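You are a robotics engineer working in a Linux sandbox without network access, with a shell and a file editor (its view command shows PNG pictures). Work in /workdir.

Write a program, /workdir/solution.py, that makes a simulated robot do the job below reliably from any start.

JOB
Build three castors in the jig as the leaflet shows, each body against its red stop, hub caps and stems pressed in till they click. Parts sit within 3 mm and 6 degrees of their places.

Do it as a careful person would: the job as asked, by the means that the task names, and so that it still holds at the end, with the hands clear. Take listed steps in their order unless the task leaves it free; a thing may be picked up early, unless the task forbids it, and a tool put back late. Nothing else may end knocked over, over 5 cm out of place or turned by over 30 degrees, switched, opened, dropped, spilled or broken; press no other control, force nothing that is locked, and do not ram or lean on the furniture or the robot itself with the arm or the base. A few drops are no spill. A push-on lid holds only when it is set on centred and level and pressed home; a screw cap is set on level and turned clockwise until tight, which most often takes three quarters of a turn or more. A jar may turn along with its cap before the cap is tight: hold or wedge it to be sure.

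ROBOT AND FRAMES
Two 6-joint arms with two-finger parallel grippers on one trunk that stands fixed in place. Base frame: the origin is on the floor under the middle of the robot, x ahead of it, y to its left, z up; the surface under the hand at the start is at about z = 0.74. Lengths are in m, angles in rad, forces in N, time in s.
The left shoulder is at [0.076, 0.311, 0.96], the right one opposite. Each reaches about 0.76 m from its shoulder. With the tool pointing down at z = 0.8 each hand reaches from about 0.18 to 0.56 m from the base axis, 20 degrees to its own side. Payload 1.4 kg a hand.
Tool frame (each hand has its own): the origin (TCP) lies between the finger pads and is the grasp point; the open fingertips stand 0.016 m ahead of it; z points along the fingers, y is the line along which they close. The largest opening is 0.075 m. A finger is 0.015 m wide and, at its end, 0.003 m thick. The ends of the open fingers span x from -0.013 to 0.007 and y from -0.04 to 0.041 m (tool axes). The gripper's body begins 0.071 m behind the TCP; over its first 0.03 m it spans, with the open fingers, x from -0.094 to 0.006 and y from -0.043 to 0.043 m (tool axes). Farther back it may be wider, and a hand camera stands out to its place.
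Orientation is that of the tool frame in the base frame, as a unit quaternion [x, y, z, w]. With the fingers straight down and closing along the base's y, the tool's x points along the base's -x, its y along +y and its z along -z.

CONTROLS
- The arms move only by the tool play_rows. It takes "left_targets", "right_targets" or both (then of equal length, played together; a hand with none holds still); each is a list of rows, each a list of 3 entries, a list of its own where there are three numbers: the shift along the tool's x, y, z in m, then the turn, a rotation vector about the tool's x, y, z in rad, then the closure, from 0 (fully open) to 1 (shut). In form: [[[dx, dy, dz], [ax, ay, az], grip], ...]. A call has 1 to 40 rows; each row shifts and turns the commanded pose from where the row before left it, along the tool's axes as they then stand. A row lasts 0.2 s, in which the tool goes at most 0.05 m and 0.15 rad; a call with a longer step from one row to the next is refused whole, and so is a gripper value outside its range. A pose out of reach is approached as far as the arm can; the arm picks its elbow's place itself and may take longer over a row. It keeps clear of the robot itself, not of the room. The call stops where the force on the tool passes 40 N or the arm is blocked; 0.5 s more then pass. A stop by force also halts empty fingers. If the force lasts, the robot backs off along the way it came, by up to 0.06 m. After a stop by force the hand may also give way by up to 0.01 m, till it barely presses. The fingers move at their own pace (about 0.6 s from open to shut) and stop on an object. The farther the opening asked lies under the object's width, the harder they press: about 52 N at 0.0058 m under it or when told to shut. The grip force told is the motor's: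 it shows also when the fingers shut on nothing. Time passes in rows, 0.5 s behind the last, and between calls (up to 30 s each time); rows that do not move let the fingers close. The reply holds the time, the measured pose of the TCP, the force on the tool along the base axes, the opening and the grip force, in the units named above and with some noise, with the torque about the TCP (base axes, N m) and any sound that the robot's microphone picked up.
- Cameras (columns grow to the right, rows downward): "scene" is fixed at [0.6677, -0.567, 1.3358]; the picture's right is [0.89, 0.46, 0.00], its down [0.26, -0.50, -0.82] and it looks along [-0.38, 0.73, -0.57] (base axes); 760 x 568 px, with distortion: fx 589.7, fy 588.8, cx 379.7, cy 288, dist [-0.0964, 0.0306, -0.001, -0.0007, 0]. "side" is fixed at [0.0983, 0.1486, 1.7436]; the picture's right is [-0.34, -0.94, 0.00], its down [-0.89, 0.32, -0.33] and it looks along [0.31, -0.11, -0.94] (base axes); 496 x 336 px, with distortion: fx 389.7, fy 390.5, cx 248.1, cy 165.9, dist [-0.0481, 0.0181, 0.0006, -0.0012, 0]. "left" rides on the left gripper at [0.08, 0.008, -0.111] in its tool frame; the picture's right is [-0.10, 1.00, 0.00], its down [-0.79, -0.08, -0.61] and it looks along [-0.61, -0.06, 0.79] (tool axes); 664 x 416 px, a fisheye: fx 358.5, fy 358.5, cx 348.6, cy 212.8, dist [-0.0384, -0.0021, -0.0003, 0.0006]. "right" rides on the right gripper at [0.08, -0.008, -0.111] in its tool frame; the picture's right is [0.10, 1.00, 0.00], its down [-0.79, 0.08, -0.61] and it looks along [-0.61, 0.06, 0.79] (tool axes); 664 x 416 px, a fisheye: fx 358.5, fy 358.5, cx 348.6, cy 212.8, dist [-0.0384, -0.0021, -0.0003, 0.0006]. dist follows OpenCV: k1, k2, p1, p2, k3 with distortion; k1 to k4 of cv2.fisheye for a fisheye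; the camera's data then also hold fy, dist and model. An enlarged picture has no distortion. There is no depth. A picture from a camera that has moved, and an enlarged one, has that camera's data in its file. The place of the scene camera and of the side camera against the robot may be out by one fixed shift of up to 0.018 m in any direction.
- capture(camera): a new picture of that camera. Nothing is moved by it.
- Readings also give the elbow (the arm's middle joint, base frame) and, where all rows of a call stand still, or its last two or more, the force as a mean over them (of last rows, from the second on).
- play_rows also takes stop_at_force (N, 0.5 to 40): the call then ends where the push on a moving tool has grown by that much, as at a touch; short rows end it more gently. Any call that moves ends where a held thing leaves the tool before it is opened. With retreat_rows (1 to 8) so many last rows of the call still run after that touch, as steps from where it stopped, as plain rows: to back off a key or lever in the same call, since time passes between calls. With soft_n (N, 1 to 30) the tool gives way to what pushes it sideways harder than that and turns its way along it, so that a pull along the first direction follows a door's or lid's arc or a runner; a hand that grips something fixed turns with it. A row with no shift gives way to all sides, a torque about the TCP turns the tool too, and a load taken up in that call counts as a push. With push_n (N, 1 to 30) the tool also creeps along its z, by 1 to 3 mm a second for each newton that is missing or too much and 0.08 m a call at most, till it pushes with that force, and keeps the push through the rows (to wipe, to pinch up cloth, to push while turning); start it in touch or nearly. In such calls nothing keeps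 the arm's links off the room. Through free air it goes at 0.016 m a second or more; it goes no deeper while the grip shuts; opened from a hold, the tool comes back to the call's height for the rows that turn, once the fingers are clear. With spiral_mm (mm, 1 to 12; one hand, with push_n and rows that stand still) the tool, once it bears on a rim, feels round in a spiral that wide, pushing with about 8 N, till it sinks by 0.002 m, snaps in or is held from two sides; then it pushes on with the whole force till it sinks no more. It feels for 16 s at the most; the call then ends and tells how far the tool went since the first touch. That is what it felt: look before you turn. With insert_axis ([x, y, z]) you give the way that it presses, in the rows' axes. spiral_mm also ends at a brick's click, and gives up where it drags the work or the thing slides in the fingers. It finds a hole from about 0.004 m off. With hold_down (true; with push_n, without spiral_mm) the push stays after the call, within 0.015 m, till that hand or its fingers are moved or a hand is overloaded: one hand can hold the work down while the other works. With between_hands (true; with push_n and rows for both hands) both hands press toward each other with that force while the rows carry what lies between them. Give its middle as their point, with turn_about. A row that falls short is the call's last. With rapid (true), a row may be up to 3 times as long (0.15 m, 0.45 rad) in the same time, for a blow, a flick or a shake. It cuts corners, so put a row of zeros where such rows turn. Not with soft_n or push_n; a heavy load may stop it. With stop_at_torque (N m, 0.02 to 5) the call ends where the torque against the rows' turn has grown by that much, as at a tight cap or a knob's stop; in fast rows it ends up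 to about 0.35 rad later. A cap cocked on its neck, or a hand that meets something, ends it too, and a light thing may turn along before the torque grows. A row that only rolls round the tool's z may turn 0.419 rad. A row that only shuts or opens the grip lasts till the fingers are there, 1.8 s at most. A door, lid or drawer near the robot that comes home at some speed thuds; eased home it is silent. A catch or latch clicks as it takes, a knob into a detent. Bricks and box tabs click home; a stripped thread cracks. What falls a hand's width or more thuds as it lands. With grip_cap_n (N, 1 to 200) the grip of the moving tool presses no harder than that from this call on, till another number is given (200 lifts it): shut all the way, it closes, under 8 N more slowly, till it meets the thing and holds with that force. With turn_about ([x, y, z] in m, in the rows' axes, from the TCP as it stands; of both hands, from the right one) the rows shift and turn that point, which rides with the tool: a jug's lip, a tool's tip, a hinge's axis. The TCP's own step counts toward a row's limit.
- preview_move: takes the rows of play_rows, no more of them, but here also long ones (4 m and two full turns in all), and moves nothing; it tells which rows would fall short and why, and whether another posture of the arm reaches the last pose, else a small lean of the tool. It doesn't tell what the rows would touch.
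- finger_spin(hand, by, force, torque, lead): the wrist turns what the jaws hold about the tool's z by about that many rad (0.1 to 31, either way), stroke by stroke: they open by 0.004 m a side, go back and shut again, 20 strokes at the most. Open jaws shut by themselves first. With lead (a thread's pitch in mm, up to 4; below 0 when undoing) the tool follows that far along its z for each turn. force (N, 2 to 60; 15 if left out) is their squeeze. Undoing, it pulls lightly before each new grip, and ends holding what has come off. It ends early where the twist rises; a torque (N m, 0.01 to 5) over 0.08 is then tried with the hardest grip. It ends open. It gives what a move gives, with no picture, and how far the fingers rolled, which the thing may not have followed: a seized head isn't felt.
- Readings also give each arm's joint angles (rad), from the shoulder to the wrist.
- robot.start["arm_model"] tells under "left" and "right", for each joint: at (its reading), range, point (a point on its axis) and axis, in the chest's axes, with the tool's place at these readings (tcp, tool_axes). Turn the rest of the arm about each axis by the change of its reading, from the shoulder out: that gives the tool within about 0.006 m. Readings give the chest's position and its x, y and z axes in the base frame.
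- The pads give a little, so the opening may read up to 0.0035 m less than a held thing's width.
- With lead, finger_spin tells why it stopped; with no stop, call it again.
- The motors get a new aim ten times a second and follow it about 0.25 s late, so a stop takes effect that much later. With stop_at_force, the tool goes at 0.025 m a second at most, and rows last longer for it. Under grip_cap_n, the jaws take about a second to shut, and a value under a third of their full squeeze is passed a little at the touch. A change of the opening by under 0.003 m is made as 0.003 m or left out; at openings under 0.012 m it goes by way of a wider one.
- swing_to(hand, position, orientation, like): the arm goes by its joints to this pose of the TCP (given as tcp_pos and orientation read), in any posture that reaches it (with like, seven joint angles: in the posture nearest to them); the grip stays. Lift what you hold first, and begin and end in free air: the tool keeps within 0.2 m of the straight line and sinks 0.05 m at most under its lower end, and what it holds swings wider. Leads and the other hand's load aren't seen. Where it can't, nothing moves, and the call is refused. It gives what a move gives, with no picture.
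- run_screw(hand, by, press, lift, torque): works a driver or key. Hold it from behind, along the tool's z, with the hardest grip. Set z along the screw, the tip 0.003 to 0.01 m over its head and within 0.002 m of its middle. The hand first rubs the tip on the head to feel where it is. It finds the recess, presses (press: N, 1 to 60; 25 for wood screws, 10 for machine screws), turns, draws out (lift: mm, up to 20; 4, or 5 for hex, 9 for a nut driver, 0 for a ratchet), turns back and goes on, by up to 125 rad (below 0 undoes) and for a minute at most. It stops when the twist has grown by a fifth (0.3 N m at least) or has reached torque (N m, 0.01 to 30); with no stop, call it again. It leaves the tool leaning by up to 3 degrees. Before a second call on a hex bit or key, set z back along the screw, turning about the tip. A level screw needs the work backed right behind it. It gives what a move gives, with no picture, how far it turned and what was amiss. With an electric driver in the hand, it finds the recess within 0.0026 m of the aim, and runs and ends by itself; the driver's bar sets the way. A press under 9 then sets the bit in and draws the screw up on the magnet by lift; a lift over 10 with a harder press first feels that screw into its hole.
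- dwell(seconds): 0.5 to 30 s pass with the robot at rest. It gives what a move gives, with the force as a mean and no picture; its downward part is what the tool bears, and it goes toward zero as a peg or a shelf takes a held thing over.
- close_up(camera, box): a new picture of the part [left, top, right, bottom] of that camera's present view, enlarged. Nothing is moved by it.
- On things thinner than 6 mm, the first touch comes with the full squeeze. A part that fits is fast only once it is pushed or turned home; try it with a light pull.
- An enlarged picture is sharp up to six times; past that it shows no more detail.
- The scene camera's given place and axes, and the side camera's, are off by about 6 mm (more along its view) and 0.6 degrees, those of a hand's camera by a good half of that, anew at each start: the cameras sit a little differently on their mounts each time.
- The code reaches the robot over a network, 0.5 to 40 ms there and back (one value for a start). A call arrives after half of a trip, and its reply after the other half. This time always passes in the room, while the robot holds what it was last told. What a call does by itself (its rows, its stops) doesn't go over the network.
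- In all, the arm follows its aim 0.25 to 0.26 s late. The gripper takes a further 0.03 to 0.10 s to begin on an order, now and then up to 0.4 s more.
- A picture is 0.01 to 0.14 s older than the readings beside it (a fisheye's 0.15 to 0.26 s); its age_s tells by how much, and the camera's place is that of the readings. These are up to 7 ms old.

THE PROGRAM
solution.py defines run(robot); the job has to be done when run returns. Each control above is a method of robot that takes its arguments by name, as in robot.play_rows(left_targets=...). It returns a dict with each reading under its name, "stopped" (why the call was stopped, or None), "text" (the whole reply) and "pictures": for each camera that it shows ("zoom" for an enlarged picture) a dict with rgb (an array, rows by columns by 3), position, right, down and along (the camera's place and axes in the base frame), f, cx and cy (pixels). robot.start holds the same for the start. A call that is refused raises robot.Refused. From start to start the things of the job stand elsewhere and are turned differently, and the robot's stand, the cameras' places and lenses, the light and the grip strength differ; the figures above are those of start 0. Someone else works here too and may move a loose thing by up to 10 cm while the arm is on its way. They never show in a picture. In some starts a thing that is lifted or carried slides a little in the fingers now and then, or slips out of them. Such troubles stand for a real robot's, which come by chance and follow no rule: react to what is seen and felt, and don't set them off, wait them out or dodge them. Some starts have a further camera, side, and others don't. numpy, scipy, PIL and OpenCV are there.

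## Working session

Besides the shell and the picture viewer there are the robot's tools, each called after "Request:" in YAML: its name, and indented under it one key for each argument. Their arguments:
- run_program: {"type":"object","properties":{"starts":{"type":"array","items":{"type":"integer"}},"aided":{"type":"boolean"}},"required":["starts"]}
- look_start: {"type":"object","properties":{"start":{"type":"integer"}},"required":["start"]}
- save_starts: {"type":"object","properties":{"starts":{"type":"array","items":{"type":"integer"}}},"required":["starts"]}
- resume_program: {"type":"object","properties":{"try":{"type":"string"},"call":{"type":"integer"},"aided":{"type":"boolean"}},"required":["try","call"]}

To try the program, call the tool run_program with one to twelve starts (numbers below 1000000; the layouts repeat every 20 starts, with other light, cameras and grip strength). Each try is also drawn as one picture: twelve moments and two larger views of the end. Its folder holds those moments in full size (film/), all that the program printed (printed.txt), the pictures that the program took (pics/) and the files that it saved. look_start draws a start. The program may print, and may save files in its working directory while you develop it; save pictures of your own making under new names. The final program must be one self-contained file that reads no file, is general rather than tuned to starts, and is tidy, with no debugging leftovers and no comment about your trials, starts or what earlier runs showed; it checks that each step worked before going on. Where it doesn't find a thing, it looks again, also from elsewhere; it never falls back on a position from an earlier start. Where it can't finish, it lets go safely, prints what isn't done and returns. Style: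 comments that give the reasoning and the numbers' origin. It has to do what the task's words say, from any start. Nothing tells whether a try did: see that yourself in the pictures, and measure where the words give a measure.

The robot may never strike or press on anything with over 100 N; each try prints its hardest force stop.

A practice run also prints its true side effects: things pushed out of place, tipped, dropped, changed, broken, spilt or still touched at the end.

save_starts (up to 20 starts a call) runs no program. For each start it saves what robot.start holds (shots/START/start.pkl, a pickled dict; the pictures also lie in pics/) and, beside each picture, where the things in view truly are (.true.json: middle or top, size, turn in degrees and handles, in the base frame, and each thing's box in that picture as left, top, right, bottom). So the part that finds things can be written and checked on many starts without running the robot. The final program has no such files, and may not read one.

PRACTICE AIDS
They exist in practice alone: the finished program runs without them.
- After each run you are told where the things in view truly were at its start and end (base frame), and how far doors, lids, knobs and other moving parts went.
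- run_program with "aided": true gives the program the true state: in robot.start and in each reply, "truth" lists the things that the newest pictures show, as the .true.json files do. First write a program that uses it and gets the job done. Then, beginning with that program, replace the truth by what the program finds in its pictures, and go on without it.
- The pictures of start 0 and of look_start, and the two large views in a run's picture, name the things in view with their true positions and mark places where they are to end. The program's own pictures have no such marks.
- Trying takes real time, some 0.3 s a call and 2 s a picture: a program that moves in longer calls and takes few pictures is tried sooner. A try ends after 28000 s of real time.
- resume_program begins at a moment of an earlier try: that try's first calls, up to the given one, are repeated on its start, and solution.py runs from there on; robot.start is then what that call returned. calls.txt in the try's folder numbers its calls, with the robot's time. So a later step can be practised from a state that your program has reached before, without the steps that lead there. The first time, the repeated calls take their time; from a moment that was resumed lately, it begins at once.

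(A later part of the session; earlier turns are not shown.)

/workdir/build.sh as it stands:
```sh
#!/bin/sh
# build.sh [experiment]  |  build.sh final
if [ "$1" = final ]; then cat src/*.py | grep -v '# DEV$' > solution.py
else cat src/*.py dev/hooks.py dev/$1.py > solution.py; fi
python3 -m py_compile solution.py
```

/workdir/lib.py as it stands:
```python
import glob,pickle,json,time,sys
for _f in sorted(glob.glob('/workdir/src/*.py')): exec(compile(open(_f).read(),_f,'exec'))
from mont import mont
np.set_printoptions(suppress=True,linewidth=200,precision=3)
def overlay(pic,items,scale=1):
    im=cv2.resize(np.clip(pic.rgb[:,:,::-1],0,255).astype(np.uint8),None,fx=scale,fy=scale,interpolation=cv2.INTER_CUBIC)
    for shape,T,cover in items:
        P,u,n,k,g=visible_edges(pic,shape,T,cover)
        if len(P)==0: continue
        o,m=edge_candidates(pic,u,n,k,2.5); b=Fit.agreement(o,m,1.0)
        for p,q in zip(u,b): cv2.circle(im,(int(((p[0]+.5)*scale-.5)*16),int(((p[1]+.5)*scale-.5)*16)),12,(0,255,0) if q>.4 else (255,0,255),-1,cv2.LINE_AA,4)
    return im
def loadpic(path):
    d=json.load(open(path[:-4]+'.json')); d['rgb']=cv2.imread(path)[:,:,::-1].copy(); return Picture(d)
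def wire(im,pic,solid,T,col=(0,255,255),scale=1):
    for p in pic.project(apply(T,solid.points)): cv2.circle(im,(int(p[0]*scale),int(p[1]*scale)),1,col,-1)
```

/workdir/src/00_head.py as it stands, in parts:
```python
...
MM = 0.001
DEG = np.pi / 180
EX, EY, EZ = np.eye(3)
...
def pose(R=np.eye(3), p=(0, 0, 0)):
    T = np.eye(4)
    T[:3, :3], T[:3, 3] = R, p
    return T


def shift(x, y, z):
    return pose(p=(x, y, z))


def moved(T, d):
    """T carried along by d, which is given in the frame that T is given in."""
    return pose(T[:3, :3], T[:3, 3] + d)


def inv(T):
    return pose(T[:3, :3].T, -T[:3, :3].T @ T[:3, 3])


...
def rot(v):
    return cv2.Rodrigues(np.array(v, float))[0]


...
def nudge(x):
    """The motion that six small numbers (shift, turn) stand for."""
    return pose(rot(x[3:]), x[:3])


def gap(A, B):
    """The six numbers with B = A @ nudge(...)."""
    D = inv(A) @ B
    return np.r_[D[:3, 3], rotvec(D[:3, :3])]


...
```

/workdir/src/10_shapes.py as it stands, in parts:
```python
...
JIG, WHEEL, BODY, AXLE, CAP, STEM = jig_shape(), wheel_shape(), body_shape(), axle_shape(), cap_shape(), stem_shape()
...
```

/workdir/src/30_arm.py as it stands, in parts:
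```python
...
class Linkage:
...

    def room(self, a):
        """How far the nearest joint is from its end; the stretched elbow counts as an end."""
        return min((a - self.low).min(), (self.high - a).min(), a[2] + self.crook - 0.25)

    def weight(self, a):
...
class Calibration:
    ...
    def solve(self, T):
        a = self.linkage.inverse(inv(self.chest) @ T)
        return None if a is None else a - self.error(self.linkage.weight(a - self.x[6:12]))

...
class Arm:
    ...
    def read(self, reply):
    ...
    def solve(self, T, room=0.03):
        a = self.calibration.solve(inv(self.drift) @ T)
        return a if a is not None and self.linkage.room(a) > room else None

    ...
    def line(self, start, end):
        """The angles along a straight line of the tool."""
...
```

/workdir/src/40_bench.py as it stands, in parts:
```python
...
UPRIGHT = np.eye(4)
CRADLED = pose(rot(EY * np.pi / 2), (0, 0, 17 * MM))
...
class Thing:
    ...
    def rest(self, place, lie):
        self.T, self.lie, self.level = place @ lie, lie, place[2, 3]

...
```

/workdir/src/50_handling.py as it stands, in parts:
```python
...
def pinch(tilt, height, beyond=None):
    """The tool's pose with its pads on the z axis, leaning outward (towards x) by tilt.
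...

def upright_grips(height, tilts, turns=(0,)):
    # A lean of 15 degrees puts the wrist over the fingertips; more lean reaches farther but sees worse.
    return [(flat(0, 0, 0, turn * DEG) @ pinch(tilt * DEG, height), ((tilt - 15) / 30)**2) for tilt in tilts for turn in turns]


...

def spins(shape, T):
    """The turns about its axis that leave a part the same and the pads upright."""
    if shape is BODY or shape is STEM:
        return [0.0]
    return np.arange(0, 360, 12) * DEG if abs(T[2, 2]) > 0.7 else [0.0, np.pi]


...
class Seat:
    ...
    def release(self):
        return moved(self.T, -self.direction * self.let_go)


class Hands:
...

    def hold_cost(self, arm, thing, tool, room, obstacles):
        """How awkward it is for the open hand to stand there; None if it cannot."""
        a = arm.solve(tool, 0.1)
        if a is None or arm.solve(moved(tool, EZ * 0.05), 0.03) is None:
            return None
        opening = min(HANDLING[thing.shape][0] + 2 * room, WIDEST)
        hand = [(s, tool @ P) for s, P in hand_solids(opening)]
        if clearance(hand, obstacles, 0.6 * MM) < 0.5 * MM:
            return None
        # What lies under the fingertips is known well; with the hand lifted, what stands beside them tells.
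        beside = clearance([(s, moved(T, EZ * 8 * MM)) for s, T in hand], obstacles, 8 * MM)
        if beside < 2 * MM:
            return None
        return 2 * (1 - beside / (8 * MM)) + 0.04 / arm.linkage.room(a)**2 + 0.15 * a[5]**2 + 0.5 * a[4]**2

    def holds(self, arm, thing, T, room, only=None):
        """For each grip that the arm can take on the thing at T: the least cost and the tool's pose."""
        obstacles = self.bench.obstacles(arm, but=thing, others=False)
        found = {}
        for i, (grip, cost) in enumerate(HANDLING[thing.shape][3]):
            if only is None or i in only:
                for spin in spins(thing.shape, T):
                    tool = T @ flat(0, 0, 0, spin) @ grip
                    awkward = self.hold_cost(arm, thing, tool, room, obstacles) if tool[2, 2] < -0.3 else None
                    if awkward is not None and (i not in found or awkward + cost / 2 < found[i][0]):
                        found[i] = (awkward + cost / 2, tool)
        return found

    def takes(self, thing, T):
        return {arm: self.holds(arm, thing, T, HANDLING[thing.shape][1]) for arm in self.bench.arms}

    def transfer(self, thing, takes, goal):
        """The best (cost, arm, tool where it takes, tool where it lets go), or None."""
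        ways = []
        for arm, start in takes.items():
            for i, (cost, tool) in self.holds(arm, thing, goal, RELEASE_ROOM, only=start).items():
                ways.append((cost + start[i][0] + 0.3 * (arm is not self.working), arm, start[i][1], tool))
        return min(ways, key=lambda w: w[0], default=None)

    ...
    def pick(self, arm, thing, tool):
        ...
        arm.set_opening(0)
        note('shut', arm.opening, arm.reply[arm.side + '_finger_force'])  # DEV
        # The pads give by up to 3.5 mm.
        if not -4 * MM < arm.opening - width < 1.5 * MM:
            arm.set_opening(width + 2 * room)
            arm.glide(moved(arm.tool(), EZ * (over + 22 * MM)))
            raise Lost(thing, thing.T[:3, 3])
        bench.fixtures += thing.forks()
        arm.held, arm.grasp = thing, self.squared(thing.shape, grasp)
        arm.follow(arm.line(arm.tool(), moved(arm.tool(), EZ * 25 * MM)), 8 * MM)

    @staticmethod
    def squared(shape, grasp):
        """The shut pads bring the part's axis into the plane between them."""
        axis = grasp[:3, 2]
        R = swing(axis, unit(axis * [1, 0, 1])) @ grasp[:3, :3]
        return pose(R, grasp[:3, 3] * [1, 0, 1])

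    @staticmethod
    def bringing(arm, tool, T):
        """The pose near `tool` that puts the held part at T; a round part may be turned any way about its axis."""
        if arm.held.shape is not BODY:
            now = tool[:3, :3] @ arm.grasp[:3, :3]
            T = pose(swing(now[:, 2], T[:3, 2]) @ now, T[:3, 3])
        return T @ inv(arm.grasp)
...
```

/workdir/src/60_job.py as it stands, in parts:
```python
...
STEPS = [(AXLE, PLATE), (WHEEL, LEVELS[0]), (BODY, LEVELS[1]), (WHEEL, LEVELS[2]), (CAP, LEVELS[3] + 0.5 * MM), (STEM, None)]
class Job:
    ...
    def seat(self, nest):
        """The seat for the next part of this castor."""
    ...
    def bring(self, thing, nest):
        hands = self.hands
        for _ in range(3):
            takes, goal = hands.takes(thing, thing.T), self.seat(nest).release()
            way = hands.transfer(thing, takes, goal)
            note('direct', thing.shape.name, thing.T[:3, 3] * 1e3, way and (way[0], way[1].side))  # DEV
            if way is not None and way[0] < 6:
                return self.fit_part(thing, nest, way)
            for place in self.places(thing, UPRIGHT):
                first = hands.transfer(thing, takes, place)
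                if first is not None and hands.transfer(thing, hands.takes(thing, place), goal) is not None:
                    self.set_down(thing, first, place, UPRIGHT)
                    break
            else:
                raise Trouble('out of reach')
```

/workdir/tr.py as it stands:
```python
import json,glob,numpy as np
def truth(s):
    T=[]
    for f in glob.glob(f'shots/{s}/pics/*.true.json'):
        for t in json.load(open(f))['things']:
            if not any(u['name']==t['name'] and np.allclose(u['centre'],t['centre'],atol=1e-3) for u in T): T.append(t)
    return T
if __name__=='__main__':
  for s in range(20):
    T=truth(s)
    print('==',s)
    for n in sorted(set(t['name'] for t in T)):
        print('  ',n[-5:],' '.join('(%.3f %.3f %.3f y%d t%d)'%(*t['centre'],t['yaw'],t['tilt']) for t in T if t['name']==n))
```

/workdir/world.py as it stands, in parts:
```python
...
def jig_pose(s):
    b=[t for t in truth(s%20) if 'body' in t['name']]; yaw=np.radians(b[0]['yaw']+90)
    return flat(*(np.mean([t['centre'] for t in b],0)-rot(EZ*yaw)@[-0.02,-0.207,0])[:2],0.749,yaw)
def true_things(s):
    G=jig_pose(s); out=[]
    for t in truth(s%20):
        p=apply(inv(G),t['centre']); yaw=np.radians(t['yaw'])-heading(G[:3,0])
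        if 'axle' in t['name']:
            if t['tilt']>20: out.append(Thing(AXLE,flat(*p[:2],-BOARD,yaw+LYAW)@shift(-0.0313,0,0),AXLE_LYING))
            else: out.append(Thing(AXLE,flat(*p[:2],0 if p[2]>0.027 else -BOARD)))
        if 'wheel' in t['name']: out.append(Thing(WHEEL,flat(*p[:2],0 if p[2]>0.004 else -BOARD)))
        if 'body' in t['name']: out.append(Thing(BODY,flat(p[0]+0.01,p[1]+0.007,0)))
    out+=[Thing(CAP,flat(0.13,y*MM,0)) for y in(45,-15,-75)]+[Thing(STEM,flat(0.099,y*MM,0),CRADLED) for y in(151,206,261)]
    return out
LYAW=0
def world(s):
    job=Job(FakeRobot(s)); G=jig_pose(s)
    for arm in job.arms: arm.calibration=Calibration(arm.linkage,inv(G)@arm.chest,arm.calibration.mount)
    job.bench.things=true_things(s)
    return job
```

View /workdir/tmp/ov.png

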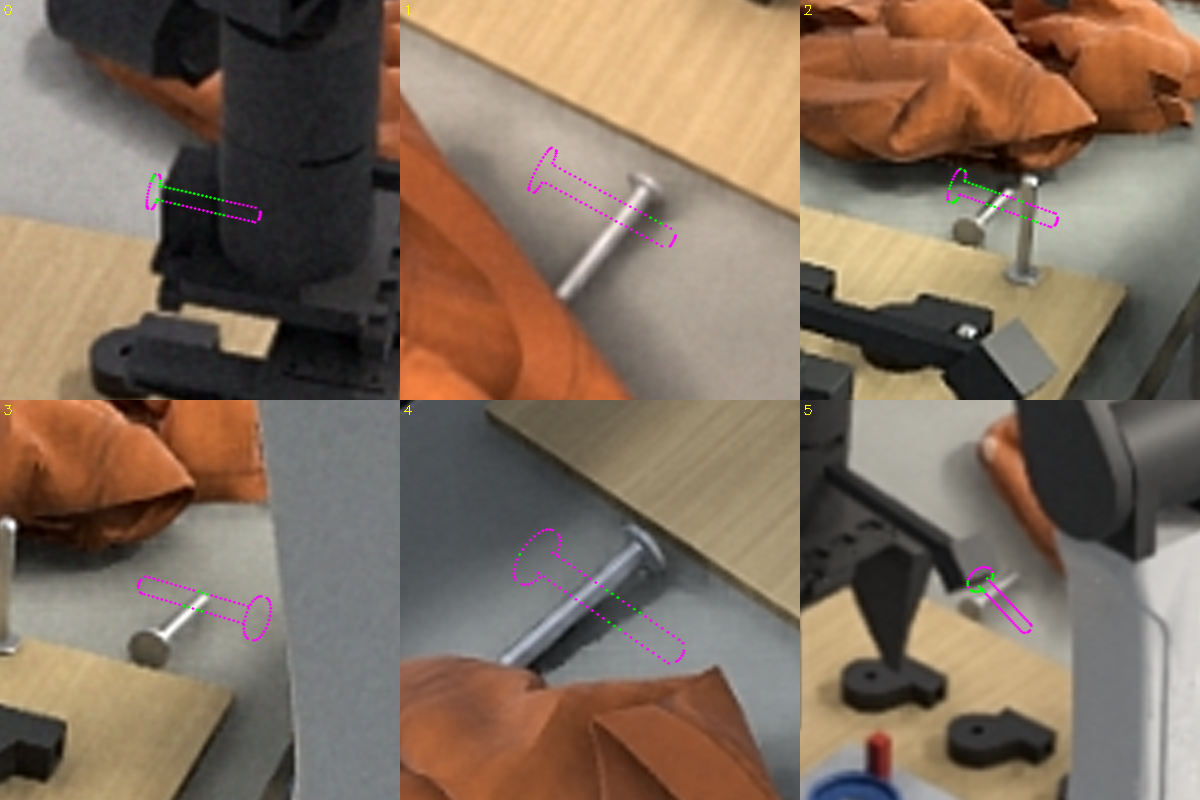

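```bash
cd /workdir && python3 - <<'E'
s=open('world.py').read()
s=s.replace("yaw+LYAW)","yaw+(np.pi/2 if np.sin(yaw+np.pi/2)<0 else -np.pi/2))").replace("LYAW=0\n","")
open('world.py','w').write(s)
s=open('src/50_handling.py').read()
a=s.index("def upright_grips"); b=s.index("def spins")
s=s[:a]+'''def upright_grips(height, tilts, at=np.eye(4), beyond=None):
    # A lean of 15 degrees puts the wrist over the fingertips; more lean reaches farther but sees worse.
    return [(at @ pinch(tilt * DEG, height, beyond), ((tilt - 15) / 30)**2) for tilt in tilts]


# For each part: the width where it is held, the room for the open fingers on each side, the squeeze
# in N, and the tool's poses in its frame, each with a cost.
HANDLING = {
    # Above the lowest 5 mm, which sink into the nest's ring.
    WHEEL: (50 * MM, 8 * MM, 30, upright_grips(5 * MM, range(0, 50, 8))),
    # By the flat sides of the socket's block, which square it, short of where it widens.
    BODY: (21.8 * MM, 7 * MM, 60, upright_grips(3 * MM, range(0, 42, 8), shift(-40 * MM, -23 * MM, 0), 11 * MM)),
    CAP: (22 * MM, 9 * MM, 200, upright_grips(1.8 * MM, range(8, 50, 6))),
    # The steep grips near the tip stand a fallen axle up, those across its middle only carry it.
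    AXLE: (8 * MM, 12 * MM, 30, upright_grips(34 * MM, range(0, 57, 8))
           + [(pinch(t * DEG, 40 * MM, 4.3 * MM), 3) for t in (58, 62, -52, -56, -60)]
           + [(pinch(t * DEG, 22 * MM, 5 * MM), 1 + abs(abs(t) - 96) / 15) for t in (96, -96, 84, -84, 110, -110, 122, -72)]),
    # By the outer end, 2.5 mm short of the cradle's fork.
    STEM: (11 * MM, 9 * MM, 200, [(pose(rot(-EY * np.pi / 2)) @ pinch(t * DEG, -(4 + t / 9) * MM, 10.5 * MM), ((t - 32) / 20)**2)
                                  for t in range(14, 46, 6)]),
}
RELEASE_ROOM = 5 * MM
# The least bend of the elbow to take a part and to fit one. Nearly stretched, the arm sags unevenly
# and lands 2 mm off; bent by 0.75 rad and more, it lands within 1 mm.
BEND_TO_TAKE, BEND_TO_FIT = 0.4, 0.7


'''+s[b:]
s=s.replace('''    def hold_cost(self, arm, thing, tool, room, obstacles):
        """How awkward it is for the open hand to stand there; None if it cannot."""
        a = arm.solve(tool, 0.1)
        if a is None or arm.solve(moved(tool, EZ * 0.05), 0.03) is None:
            return None
''','''    def hold_cost(self, arm, thing, tool, room, bend, obstacles):
        """How awkward it is for the open hand to stand there; None if it cannot."""
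        a = arm.solve(tool, 0.1)
        if a is None or arm.linkage.bend(a) < bend or arm.solve(moved(tool, EZ * 0.05), 0.03) is None:
            return None
''')
s=s.replace('''        return 2 * (1 - beside / (8 * MM)) + 0.04 / arm.linkage.room(a)**2 + 0.15 * a[5]**2 + 0.5 * a[4]**2

    def holds(self, arm, thing, T, room, only=None):''','''        posture = 0.03 / arm.linkage.room(a)**2 + 0.15 / (arm.linkage.bend(a) - bend + 0.25)**2
        return 2 * (1 - beside / (8 * MM)) + posture + 0.15 * a[5]**2 + 0.5 * a[4]**2

    def holds(self, arm, thing, T, room, bend, only=None):''')
s=s.replace("self.hold_cost(arm, thing, tool, room, obstacles)","self.hold_cost(arm, thing, tool, room, bend, obstacles)")
s=s.replace("self.holds(arm, thing, T, HANDLING[thing.shape][1])","self.holds(arm, thing, T, HANDLING[thing.shape][1], BEND_TO_TAKE)")
s=s.replace("def transfer(self, thing, takes, goal):","def transfer(self, thing, takes, goal, bend=BEND_TO_FIT):")
s=s.replace("self.holds(arm, thing, goal, RELEASE_ROOM, only=start)","self.holds(arm, thing, goal, RELEASE_ROOM, bend, only=start)")
s=s.replace('''        arm.held, arm.grasp = thing, self.squared(thing.shape, grasp)''','''        arm.held, arm.grasp = thing, self.squared(grasp, grip)''')
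a=s.index("    @staticmethod\n    def squared"); b=s.index("    @staticmethod\n    def bringing")
s=s[:a]+'''    @staticmethod
    def squared(grasp, grip):
        """Of the part's offset from the planned grip, the shut pads leave what lies in their plane."""
        return nudge(gap(np.eye(4), grasp @ grip) * [1, 0, 1, 0, 1, 0]) @ inv(grip)

'''+s[b:]
open('src/50_handling.py','w').write(s)
s=open('src/30_arm.py').read()
s=s.replace('''    def room(self, a):
        """How far the nearest joint is from its end; the stretched elbow counts as an end."""
        return min((a - self.low).min(), (self.high - a).min(), a[2] + self.crook - 0.25)
''','''    def bend(self, a):
        return a[2] + self.crook

    def room(self, a):
        """How far the nearest joint is from its end; the stretched elbow counts as an end."""
        return min((a - self.low).min(), (self.high - a).min(), self.bend(a) - 0.25)
''')
open('src/30_arm.py','w').write(s)
s=open('src/60_job.py').read()
s=s.replace("first = hands.transfer(thing, takes, place)","first = hands.transfer(thing, takes, place, BEND_TO_TAKE)")
open('src/60_job.py','w').write(s)
E
cat > plan.py <<'E'
exec(open('/workdir/world.py').read())
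def note(*a): pass
def desc(w):
    if w is None: return '   --   '
    c,arm,a,b=w; L=arm.linkage
    return '%s%.1f(%.1f,%.1f)'%(arm.side[0],c,L.bend(arm.solve(a)),L.bend(arm.solve(b)))
for s in map(int,sys.argv[1:]):
    job=world(s); H=job.hands; print('==',s,(jig_pose(s)[:2,3]*1e3).round())
    for shape,_ in STEPS:
        t0=time.time(); line=[]
        for nest in (0,1,2):
            free=[t for t in job.bench.things if t.shape is shape and t.nest is None]; seat=job.seat(nest)
            W=[(H.transfer(t,H.takes(t,t.T),seat.release()),t) for t in free[:3]]
            line.append(' '.join(desc(w) for w,_ in W))
            t=min(W,key=lambda w:w[0][0] if w[0] else 99)[1]
            t.rest(seat.T@inv(CRADLED),CRADLED.copy()) if shape is STEM else t.rest(seat.T,UPRIGHT); t.nest=nest; job.castors[nest].append(t)
        print('  %-5s'%shape.name,' | '.join(line),' %.0fs'%(time.time()-t0))
E
python3 plan.py 0 8 14 19
```

```text
== 0 [470. 145.]
  axle  l0.7(1.8,1.3) l0.8(1.1,1.3) r1.1(1.5,1.1) | l0.7(1.1,1.6) r1.8(1.7,0.9) | l2.1(0.8,2.2)  5s
  wheel l0.9(2.0,1.1) l0.9(2.1,1.1) l0.9(1.7,1.1) | l0.7(2.0,1.3) l0.7(2.1,1.3) l0.7(1.8,1.3) | l0.7(2.0,1.5) l0.8(2.1,1.5) l0.8(1.2,1.5)  5s
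  body  l1.0(1.3,1.4) r1.1(1.6,1.1) r1.2(1.2,1.1) | l1.1(0.9,1.7) l1.8(0.8,2.0) | l1.8(0.8,2.1)  0s
  wheel l0.8(2.3,1.3) l0.7(1.4,1.3) l0.7(1.5,1.3) | l0.6(2.1,1.3) l0.6(1.4,1.5) | l0.6(1.4,1.7)  3s
  cap   l1.2(1.0,1.5) l1.4(0.8,1.5) l1.9(0.6,1.5) | l1.4(0.8,1.7) l1.8(0.6,1.7) | l1.8(0.6,1.8)  1s
  stem  l1.3(1.4,1.6) l1.3(1.4,1.6) l1.3(1.3,1.6) | l1.2(1.4,1.9) l1.3(1.3,1.9) | l1.2(1.3,2.1)  0s
== 8 [434. 110.]
  axle  r0.8(2.2,1.2) l0.7(2.0,1.4) r0.8(2.1,1.2) | l0.8(0.9,1.7) l1.1(0.9,1.8) | l1.1(0.9,2.0)  6s
  wheel l0.8(2.3,1.2) l0.8(2.3,1.2) l0.8(1.9,1.2) | l0.7(2.3,1.5) l0.7(2.3,1.5) l0.6(1.9,1.5) | l0.7(2.2,1.5) l0.7(2.2,1.5) l0.7(1.5,1.6)  5s
  body  r0.9(2.2,1.4) r0.9(1.9,1.4) r0.9(1.5,1.4) | l1.0(1.2,1.7) r1.4(1.6,1.1) | l1.9(0.8,2.2)  0s
  wheel l0.8(2.3,1.2) l0.8(2.3,1.2) l0.7(1.7,1.4) | l0.7(2.3,1.4) l0.6(2.3,1.4) | l0.6(2.3,1.6)  3s
  cap   l0.9(0.9,1.2) l1.1(0.8,1.4) l1.2(0.8,1.6) | l1.1(0.7,1.5) l1.2(0.8,1.8) | l1.2(0.8,1.9)  2s
  stem  l1.3(1.6,1.6) l1.3(1.6,1.6) l1.3(1.5,1.6) | l1.2(1.6,2.0) l1.3(1.5,2.0) | l1.2(1.5,2.2)  0s
== 14 [430. 135.]
  axle  l4.4(0.6,2.0) l0.8(1.5,1.3) r1.4(1.8,1.2) | l4.5(0.6,2.4) r1.4(1.8,1.2) | l5.1(0.6,2.3)  3s
  wheel l0.9(2.0,1.3) l1.3(2.5,1.0) l1.8(2.6,1.3) | l0.8(2.4,1.4) l1.0(2.6,1.4) l0.7(2.3,1.4) | l0.7(2.4,1.8) l0.9(2.4,1.6) l0.6(2.3,1.8)  5s
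  body  r1.1(1.6,1.2) r1.2(1.1,1.2) r2.4(0.6,1.4) | r1.2(1.1,1.2) r2.4(0.6,1.4) | r2.4(0.6,1.3)  0s
  wheel l1.3(2.5,1.0) r1.7(0.9,1.2) l0.9(2.4,1.2) | l0.8(2.4,1.3) l1.1(2.6,1.3) | l0.9(2.4,1.6)  3s
  cap   l0.8(1.7,1.3) l0.8(1.4,1.3) l0.9(1.1,1.3) | l0.6(1.2,1.6) l0.8(1.1,1.7) | l0.8(1.1,2.1)  3s
  stem  l3.1(2.1,0.8) l3.1(2.3,0.8) l3.2(2.4,0.8) | l1.9(2.0,1.4) l1.9(2.4,1.4) | l1.8(2.0,1.9)  0s
== 19 [399. 286.]
  axle  l0.5(1.4,1.8)    --    l0.6(1.1,1.8) |    --    l0.6(1.1,1.9) |    --     3s
  wheel l0.6(1.7,1.7) l0.7(2.2,1.7) l0.6(1.6,1.8) | l0.7(2.2,1.7) l0.7(1.4,1.7) l0.7(1.7,1.7) | l0.8(2.2,1.7) l0.8(1.4,1.7) l0.9(1.3,1.8)  5s
  body  l0.8(2.0,1.9) l0.7(1.8,2.1) l0.7(1.5,2.1) | l0.8(2.0,2.0) l0.7(1.8,2.2) | l0.8(2.0,2.0)  0s
  wheel l0.5(1.6,1.8) l0.6(1.3,1.8) l1.2(0.8,2.1) | l0.6(1.3,1.9) l1.2(0.8,2.2) | l1.2(0.8,2.1)  2s
  cap   l0.6(1.3,1.8) l0.6(1.3,1.8) l0.6(1.3,1.8) | l0.6(1.3,1.9) l0.6(1.3,1.9) | l0.6(1.3,1.9)  3s
  stem  l1.3(1.6,2.3) l1.3(1.5,2.3) l1.4(1.3,2.3) | l1.3(1.4,2.3) l1.4(1.3,2.4) | l1.4(1.3,2.4)  0s
```

```bash
cd /workdir && ./build.sh x1
```

```text
(no output)
```

Request:
run_program:
  starts: [0]

```text
start 0: the program ran to its end; ended at 334 s after 207 calls; force stops 0; side effects: twin stem3 is still touched; picture: runs/017_start0/film.png
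truly, at the start (base frame, m): castor axle middle [0.306, 0.005, 0.78], turned -144.0 degrees; castor wheel middle [0.35, 0.415, 0.757], turned -90.0 degrees; castor wheel middle [0.35, 0.335, 0.757], turned -90.0 degrees; castor body middle [0.36, -0.062, 0.758], turned -90.0 degrees; castor axle middle [0.307, -0.147, 0.78], turned -175.0 degrees; castor wheel middle [0.43, 0.415, 0.757], turned -90.0 degrees; castor wheel middle [0.43, 0.335, 0.757], turned -90.0 degrees; castor body middle [0.45, -0.062, 0.758], turned -90.0 degrees; castor axle middle [0.528, -0.153, 0.78], turned -54.0 degrees; castor wheel middle [0.51, 0.415, 0.757], turned -90.0 degrees; castor wheel middle [0.51, 0.335, 0.757], turned -90.0 degrees; castor body middle [0.54, -0.062, 0.758], turned -90.0 degrees; hub cap middle [0.6, 0.19, 0.755], turned -90.0 degrees; castor stem middle [0.592, 0.406, 0.766], turned -90.0 degrees; hub cap middle [0.6, 0.13, 0.755], turned -90.0 degrees; castor stem middle [0.592, 0.351, 0.766], turned -90.0 degrees
truly, at the end (base frame, m): castor axle middle [0.47, 0.146, 0.79], turned -121.0 degrees; castor wheel middle [0.35, 0.415, 0.757], turned -90.0 degrees; castor wheel middle [0.47, 0.146, 0.77], turned -162.0 degrees; castor body middle [0.46, 0.138, 0.788], turned -90.0 degrees; castor axle middle [0.307, -0.147, 0.78], turned -175.0 degrees; castor wheel middle [0.43, 0.415, 0.757], turned -90.0 degrees; castor wheel middle [0.47, 0.146, 0.805], turned -115.0 degrees; castor body middle [0.45, -0.062, 0.758], turned -90.0 degrees; castor axle middle [0.528, -0.153, 0.78], turned -54.0 degrees; castor wheel middle [0.51, 0.415, 0.757], turned -90.0 degrees; castor wheel middle [0.51, 0.335, 0.757], turned -90.0 degrees; castor body middle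 [0.54, -0.062, 0.758], turned -90.0 degrees; hub cap middle [0.47, 0.146, 0.821], turned -76.0 degrees; castor stem middle [0.592, 0.406, 0.766], turned -90.0 degrees; hub cap middle [0.6, 0.13, 0.755], turned -90.0 degrees; castor stem middle [0.592, 0.351, 0.766], turned -90.0 degrees
Traceback (most recent call last):
  File "solution.py", line 1592, in run
    try: main(r)
         ~~~~^^^
  File "solution.py", line 1610, in main
    for t in (ax[0],wh[0],bo[0],wh[2],ca[0],st[0]): job.bring(t,1)
                                                    ~~~~~~~~~^^^^^
  File "solution.py", line 1543, in bring
    return self.fit_part(thing, nest, way)
           ~~~~~~~~~~~~~^^^^^^^^^^^^^^^^^^
  File "solution.py", line 1493, in fit_part
    hands.insert(arm, seat, tool)
    ~~~~~~~~~~~~^^^^^^^^^^^^^^^^^
  File "solution.py", line 1360, in insert
    raise Trouble(f'the {thing.shape.name} would not go in')
<run_path>.Trouble: the stem would not go in
```

```bash
cd /workdir && grep -v ' jig o' runs/017_start0/log.txt | cut -c1-190 | sed -n '/direct body/,$p' | grep -v 'held o' | head -130
```

```text
 67 direct body [-100. -200.    0.] (np.float64(0.6033834893494094), 'left')
 69    fit o052_body n 127 share 0.89 moved [0.52 0.24 0.11] [ 0.05  0.4  -0.14]
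 70    fit o054_body n 319 share 0.72 moved [-0.65  0.31  0.84] [-0.03  0.29  0.08]
 72    fit o056_body n 149 share 0.61 moved [-0.64 -0.35  1.25] [-0.44  0.64 -0.11]
 72 pick miss [-1.16  1.13 -0.28] [0.4  0.48 0.12]
 74 shut 0.02 51.80
 78    fit o060_axle n 102 share 0.83 moved [-0.05 -0.04 -0.09] [-0.04  0.01 -0.  ]
 78 bearer [-0.56 -0.2  10.11] -0.00
 80 line up ahead 0.67 miss [ 1.32 -0.95  0.  ] askew 0.24
 82 line up ahead -0.18 miss [ 1.53 -0.72  0.  ] askew 0.80
 84 line up ahead 4.10 miss [-0.25  0.42  0.  ] askew 0.90
 85 tried 7.35 [ 1.04  0.01 -1.85]
 86 home -0.18 [-0.31  0.28  0.52]
 91    fit o069_body n 271 share 0.53 moved [ 0.13  0.42 -0.03] [-0.11 -0.09  0.45]
 91 SEATED body [ 0.13  0.42 -0.03] [-0.11 -0.09  0.45]
 91    fit o070_body n 271 share 0.53 moved [ 0.12  0.42 -0.02] [-0.09 -0.07  0.44]
 91    fit o071_axle n 0 share 0.00 moved [0. 0. 0.] [0. 0. 0.]
 91 direct wheel [-40. 190.   0.] (np.float64(0.3163792548356882), 'left')
 93    fit o073_wheel n 128 share 0.64 moved [-0.19  0.3  -0.02] [-0.09  0.1   0.  ]
 94    fit o075_wheel n 287 share 0.60 moved [-0.42  0.63  1.04] [0.29 0.03 0.08]
 96    fit o077_wheel n 160 share 0.66 moved [ 0.96 -1.38  0.84] [ 0.33  0.04 -0.06]
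 96 pick miss [ 0.68 -1.34 -0.16] [0.1  0.01 0.13]
 98 shut 0.05 30.00
102    fit o081_axle n 43 share 0.65 moved [0.5  0.7  0.11] [-0.17  0.18 -0.  ]
102 bearer [-0.06  0.5  10.31] -0.00
104 line up ahead 3.56 miss [0.05 0.58 0.  ] askew 0.32
105 tried 7.41 [ 0.76 -0.04 -2.85]
106 home -0.03 [ 0.64 -0.08 -3.33]
111    fit o086_wheel n 279 share 0.62 moved [0.19 0.46 0.22] [0.13 0.05 0.01]
111 SEATED wheel [0.19 0.46 0.22] [0.13 0.05 0.01]
111    fit o087_wheel n 279 share 0.62 moved [0.21 0.45 0.2 ] [0.11 0.04 0.01]
111    fit o088_axle n 37 share 0.76 moved [0.55 0.1  0.15] [-0.05  0.06 -0.  ]
111 direct cap [130.  45.   0.] (np.float64(0.6210485610738077), 'left')
113    fit o090_cap n 60 share 0.92 moved [ 0.09  2.01 -1.81] [-0.02  0.3   0.01]
114    fit o092_cap n 146 share 0.75 moved [-0.21  0.39 -1.14] [-0.    0.35  0.02]
116    fit o094_cap n 84 share 0.49 moved [ 0.15 -0.58 -1.31] [-0.02  0.27 -0.03]
116 pick miss [ 0.72 -0.62 -0.69] [ 0.1  -0.13  0.1 ]
118 shut 0.02 52.20
122    fit o098_axle n 40 share 0.78 moved [-0.29 -0.   -0.13] [ 0.06 -0.11  0.  ]
122 bearer [ 0.2   0.6  10.07] -0.00
124 line up ahead 3.76 miss [1.43 1.56 0.  ] askew 0.85
126 line up ahead 2.73 miss [0.92 1.82 0.  ] askew 1.03
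128 line up ahead 2.47 miss [ 1.62 -0.08  0.  ] askew 1.41
130 line up ahead 3.56 miss [-0.11 -0.35  0.  ] askew 1.47
131 tried 2.59 [ 1.75 -0.34 -5.04]
134 line up ahead 3.26 miss [ 0.53 -1.36  0.  ] askew 0.32
136 line up ahead 3.47 miss [0.24 0.1  0.  ] askew 0.49
137 tried 2.17 [ 1.83 -0.22 -5.02]
140 line up ahead 1.66 miss [0.82 2.49 0.  ] askew 0.37
142 line up ahead 2.90 miss [-0.66 -0.47  0.  ] askew 0.17
144 line up ahead 1.38 miss [ 0.48 -0.48  0.  ] askew 0.27
145 tried 5.91 [ 1.4  -0.31 -3.56]
145 home -1.79 [ 1.4  -0.31 -3.56]
147 press 4 [ 0.38 -0.08 -5.03] [-0.2, 0.1, 5.7] [-0.53 -0.09 -1.41] 
148 press 8 [ 0.3  -0.07 -9.38] [-2.1, 1.9, 8.6] [-1.12 -0.14 -2.24] 
149 press 12 [  0.47  -0.21 -13.66] [0.1, 0.9, 10.9] [-2.39  1.02 -3.1 ] 
150 TEXT heard: snap
150 press 16 [  0.19  -0.12 -17.39] [0.6, 0.8, 15.0] [-3.75  1.37 -5.08] 
151 press 20 [  0.17  -0.26 -21.55] [-0.5, -0.7, 19.1] [-4.11  2.22 -6.09] 
152 press 24 [  0.27  -0.01 -25.35] [0.3, 0.4, 23.4] [-7.49  2.07 -9.1 ] 
153 press 28 [ -0.24   0.02 -28.26] [1.7, 0.1, 26.5] [ -8.88   3.03 -13.15] 
154 press 32 [ -0.23  -0.09 -32.51] [-0.2, 0.7, 30.8] [ -9.3    3.65 -14.17] 
160    fit o119_cap n 145 share 0.76 moved [-0.32  0.56  0.76] [-0.08  0.21  0.  ]
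160 SEATED cap [-0.32  0.56  0.76] [-0.08  0.21  0.  ]
160    fit o120_cap n 145 share 0.76 moved [-0.15  0.56  0.62] [-0.05  0.11  0.  ]
160    fit o121_axle n 0 share 0.00 moved [0. 0. 0.] [0. 0. 0.]
160 direct stem [ 99. 151.  17.] (np.float64(0.9271315725214773), 'left')
162    fit o123_stem n 101 share 0.82 moved [ 0.86  1.09 -0.74] [ 0.21  0.31 -0.02]
163    fit o125_stem n 242 share 0.70 moved [0.5  0.24 0.22] [-0.25  0.23 -0.01]
165    fit o127_stem n 131 share 0.76 moved [ 0.32 -0.83  0.14] [ 0.06  0.16 -0.01]
165 pick miss [ 0.53 -0.85  0.45] [0.11 0.07 0.1 ]
167 shut 0.01 52.20
171    fit o131_body n 43 share 0.41 moved [-0.14  0.64 -0.07] [-0.02 -0.56 -0.92]
171 bearer [ 0.12  0.42 29.98] 0.44
173 line up ahead 5.40 miss [ 0.   -0.59  1.3 ] askew 0.76
175 line up ahead 3.06 miss [-0.01  0.67  0.57] askew 0.77
177 line up ahead 3.86 miss [ 0.   -0.39  0.71] askew 1.10
179 line up ahead 3.86 miss [ 0.01 -0.83  0.5 ] askew 1.32
181 line up ahead 3.92 miss [-0.    0.12  1.33] askew 1.64
183 line up ahead 4.15 miss [ 0.01 -0.9   0.97] askew 1.73
185 line up ahead 3.52 miss [ 0.01 -0.79 -0.13] askew 1.84
186 tried 2.81 [ 2.39  0.05 -3.78]
189 line up ahead 3.84 miss [-0.    0.22  1.22] askew 0.32
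191 line up ahead 4.09 miss [-0.01  1.32 -0.12] askew 0.49
193 line up ahead 2.79 miss [-0.01  1.48  0.05] askew 0.52
195 line up ahead 4.52 miss [ 0.   -0.59  0.89] askew 0.75
197 line up ahead 3.85 miss [ 0.   -0.61 -0.52] askew 0.66
199 line up ahead 2.95 miss [-0.    0.49  0.16] askew 0.71
200 tried 1.95 [ 3.29 -0.1  -4.83]
203 line up ahead 4.26 miss [-0.    0.1   1.33] askew 0.11
205 line up ahead 2.48 miss [-0.    0.43  0.25] askew 0.38
206 tried 1.98 [ 2.8  -0.09 -4.32]
207 Traceback (most recent call last):
  File "solution.py", line 1592, in run
    try: main(r)
         ~~~~^^^
  File "solution.py", line 1610, in main
    for t in (ax[0],wh[0],bo[0],wh[2],ca[0],st[0]): job.bring(t,1)
                                                    ~~~~~~~~~^^^^^
  File "solution.py", line 1543, in bring
    return self.fit_part(thing, nest, way)
           ~~~~~~~~~~~~~^^^^^^^^^^^^^^^^^^
  File "solution.py", line 1493, in fit_part
    hands.insert(arm, seat, tool)
    ~~~~~~~~~~~~^^^^^^^^^^^^^^^^^
  File "solution.py", line 1360, in insert
    raise Trouble(f'the {thing.shape.name} would not go in')
<run_path>.Trouble: the stem would not go in

207 cpu 10.55
```

```bash
cd /workdir && grep -E '^(12[0-9]|13[0-9]|14[0-9]|17[0-9]|18[0-9]|20[0-9]) .* (held|jig) o' runs/017_start0/log.txt | cut -c1-100; python3 jl.py runs/017_start0 184 207;  python3 ov.py runs/017_start0 3 520 131:0 131 133 145 119 101
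```

```text
121    jig o095_jig n 211 share 0.91 moved [-0.74 -0.16  0.13] [ 0.05  0.11 -0.09]
122    jig o096_jig n 302 share 0.80 moved [0.07 0.22 0.26] [-0.06  0.13 -0.08]
122    held o097_cap n 86 share 0.61 moved [-0.48  0.32  0.23] [0.55 0.   0.02]
124    jig o099_jig n 67 share 0.71 moved [-0.36  1.06 -0.25] [0.01 0.12 0.1 ]
124    held o100_cap n 43 share 0.67 moved [-0.4   0.09  0.25] [-0.36  0.62  0.01]
126    jig o101_jig n 69 share 0.70 moved [-0.11  2.04 -0.24] [0.02 0.16 0.2 ]
126    held o102_cap n 43 share 0.67 moved [-0.02  0.04  0.1 ] [-0.    0.01  0.  ]
128    jig o103_jig n 67 share 0.68 moved [-0.07  1.72 -0.14] [-0.06  0.13  0.23]
128    held o104_cap n 65 share 0.68 moved [-0.16  0.03  0.09] [ 0.04  0.11 -0.  ]
130    jig o105_jig n 70 share 0.69 moved [-0.01  1.76 -0.21] [0.02 0.12 0.17]
130    held o106_cap n 43 share 0.67 moved [ 0.07 -0.05 -0.1 ] [-0.12 -0.05 -0.  ]
134    jig o107_jig n 69 share 0.74 moved [-0.62  0.45 -0.09] [ 0.06  0.13 -0.04]
134    held o108_cap n 43 share 0.66 moved [-0.03  0.02  0.02] [0.06 0.11 0.  ]
136    jig o109_jig n 67 share 0.74 moved [-0.64  0.06 -0.05] [ 0.01  0.1  -0.05]
136    held o110_cap n 43 share 0.66 moved [-0.09  0.02  0.09] [0.06 0.09 0.  ]
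140    jig o111_jig n 68 share 0.70 moved [-0.22  2.16 -0.18] [0.02 0.19 0.22]
140    held o112_cap n 43 share 0.66 moved [ 0.16 -0.05 -0.12] [-0.11 -0.21 -0.  ]
142    jig o113_jig n 72 share 0.69 moved [ 0.11  2.06 -0.2 ] [0.   0.15 0.21]
142    held o114_cap n 43 share 0.66 moved [ 0.05 -0.03 -0.08] [ 0.12  0.   -0.  ]
144    jig o115_jig n 67 share 0.69 moved [-0.23  1.16  0.02] [0.01 0.1  0.12]
144    held o116_cap n 43 share 0.66 moved [-0.08  0.06  0.15] [ 0.01 -0.01  0.  ]
170    jig o128_jig n 191 share 0.81 moved [-0.2  -0.21 -0.2 ] [-0.03  0.04 -0.01]
171    jig o129_jig n 220 share 0.72 moved [-0.15  0.06  0.2 ] [0.01 0.26 0.01]
171    held o130_stem n 89 share 0.68 moved [-0.12  0.25  0.49] [ 0.43 -0.25  0.01]
173    jig o132_jig n 36 share 0.44 moved [1.19 1.74 0.48] [-0.22 -0.16  0.31]
173    held o133_stem n 57 share 0.74 moved [-0.06  0.01 -0.09] [-0.09  0.02  0.  ]
175    jig o134_jig n 39 share 0.47 moved [0.97 1.96 0.43] [-0.12 -0.1   0.31]
175    held o135_stem n 57 share 0.75 moved [-0.02 -0.   -0.04] [-0.03 -0.01  0.  ]
177    jig o136_jig n 37 share 0.43 moved [1.18 1.96 0.58] [-0.18 -0.2   0.33]
177    held o137_stem n 58 share 0.76 moved [-0.1   0.02 -0.17] [-0.03 -0.    0.  ]
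179    jig o138_jig n 37 share 0.46 moved [1.24 1.91 0.35] [-0.19 -0.11  0.33]
179    held o139_stem n 57 share 0.75 moved [ 0.13 -0.03  0.24] [-0.03  0.01 -0.  ]
181    jig o140_jig n 37 share 0.47 moved [0.93 1.64 0.48] [-0.15 -0.13  0.28]
181    held o141_stem n 57 share 0.77 moved [-0.06  0.   -0.14] [-0.03  0.02  0.  ]
183    jig o142_jig n 34 share 0.48 moved [1.26 1.17 0.88] [-0.2  -0.15  0.25]
183    held o143_stem n 57 share 0.76 moved [ 0.05 -0.01  0.12] [-0.04 -0.   -0.  ]
185    jig o144_jig n 37 share 0.44 moved [1.05 1.91 0.35] [-0.15 -0.1   0.31]
185    held o145_stem n 57 share 0.75 moved [-0.02  0.01 -0.05] [0.02 0.01 0.  ]
189    jig o146_jig n 32 share 0.44 moved [1.03 1.82 0.25] [-0.04 -0.06  0.27]
189    held o147_stem n 57 share 0.75 moved [-0.04  0.01 -0.04] [-0.04 -0.04  0.  ]
203    jig o158_jig n 33 share 0.40 moved [1.01 1.87 0.39] [-0.01 -0.08  0.27]
203    held o159_stem n 57 share 0.75 moved [-0.09  0.02 -0.18] [ 0.03 -0.03  0.  ]
205    jig o160_jig n 39 share 0.44 moved [0.93 1.83 0.7 ] [-0.15 -0.24  0.3 ]
205    held o161_stem n 57 share 0.75 moved [ 0.09 -0.02  0.16] [ 0.02 -0.   -0.  ]
184 l 11 da [  0.5   0.7  -3.7   2.9  -0.2  -0.3] dq [  1.0  -0.7  -6.2   8.4  -0.5   2.0] lag [  2.2  11.2 -11.6   2.0   0.4  -0.3]
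186 l 24 da [ 14.8  27.6 -42.6  17.0   0.1   0.1] dq [ 11.1  24.2 -40.7  30.2  -2.4  -1.9] lag [  5.9  14.7 -13.4 -11.1   2.9   1.7]
187 l  8 da [-26.6 -54.5  55.8  -6.8  11.4  19.2] dq [-16.7 -25.9  33.9  -9.1   7.1  18.0] lag [ -3.9 -13.9   8.4  -8.9   7.2   2.9]
188 l 19 da [  8.3  16.5  25.4 -70.3 -10.9 -28.5] dq [ -0.2  -3.3  41.9 -79.6   1.9 -23.0] lag [  4.6   5.8  -8.1   0.4  -5.5  -2.6]
190 l 11 da [  0.7   1.2  -5.9   9.7   0.0  -0.0] dq [ -1.8  -3.8  -1.8   4.6  -1.9  -2.0] lag [  7.1  10.8 -12.1   5.5  -3.6  -0.7]
192 l 12 da [  0.4   0.2  -0.8  -0.2   0.1   0.2] dq [  1.5   4.8  -8.1   5.7  -0.2  -0.0] lag [  5.9   6.3  -4.9  -0.4  -3.4  -0.5]
194 l 13 da [ -0.1  -0.4  -0.3   4.3   0.0   0.0] dq [  3.7  -3.4   6.3   1.6  -3.7  -1.0] lag [  2.2   9.3 -11.4   2.3   0.3   0.6]
196 l 11 da [  2.4   1.7  -6.3   8.3   0.0   0.0] dq [  1.2  -3.2  -2.2   3.6  -0.5   0.1] lag [  3.5  14.2 -15.4   7.0   0.8   0.5]
198 l 12 da [  0.3   0.6  -0.1  -2.4  -0.0  -0.1] dq [ -1.3   5.3  -5.0  -0.1   0.3  -0.1] lag [  5.1   9.4 -10.6   4.7   0.5   0.4]
200 l 22 da [ 12.8  27.1 -40.7  14.0  -0.1   0.0] dq [  8.8  24.4 -40.3  35.9  -0.0   1.0] lag [  9.1  12.1 -11.0 -17.2   0.4  -0.6]
201 l  8 da [-30.0 -51.7  52.9  -0.3  14.3  21.7] dq [-19.7 -24.3  32.8 -10.3   6.6  18.1] lag [ -1.2 -15.3   9.0  -7.2   8.1   3.0]
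202 l 15 da [ 14.0  21.1   1.3 -34.8 -15.2 -22.3] dq [  7.4  -1.7  24.0 -48.2  -0.7 -13.2] lag [  5.4   7.5 -13.7   6.1  -6.4  -6.2]
204 l 11 da [  1.1   1.3  -4.8   5.4   0.3   1.0] dq [  2.7   2.0 -12.7  13.9  -2.2  -4.9] lag [  3.8   6.8  -5.8  -2.4  -3.9  -0.2]
206 l 21 da [ 14.1  26.4 -42.0  20.7   0.1   0.2] dq [ 10.2  20.5 -33.8  29.6  -3.5  -0.1] lag [  7.7  12.7 -14.0 -11.3  -0.3   0.1]
207 l  8 da [-28.7 -52.4  55.9  -6.3  15.2  21.0] dq [-19.0 -25.4  34.2  -6.4   7.0  17.9] lag [ -2.0 -14.2   7.7 -11.2   7.9   3.2]
```

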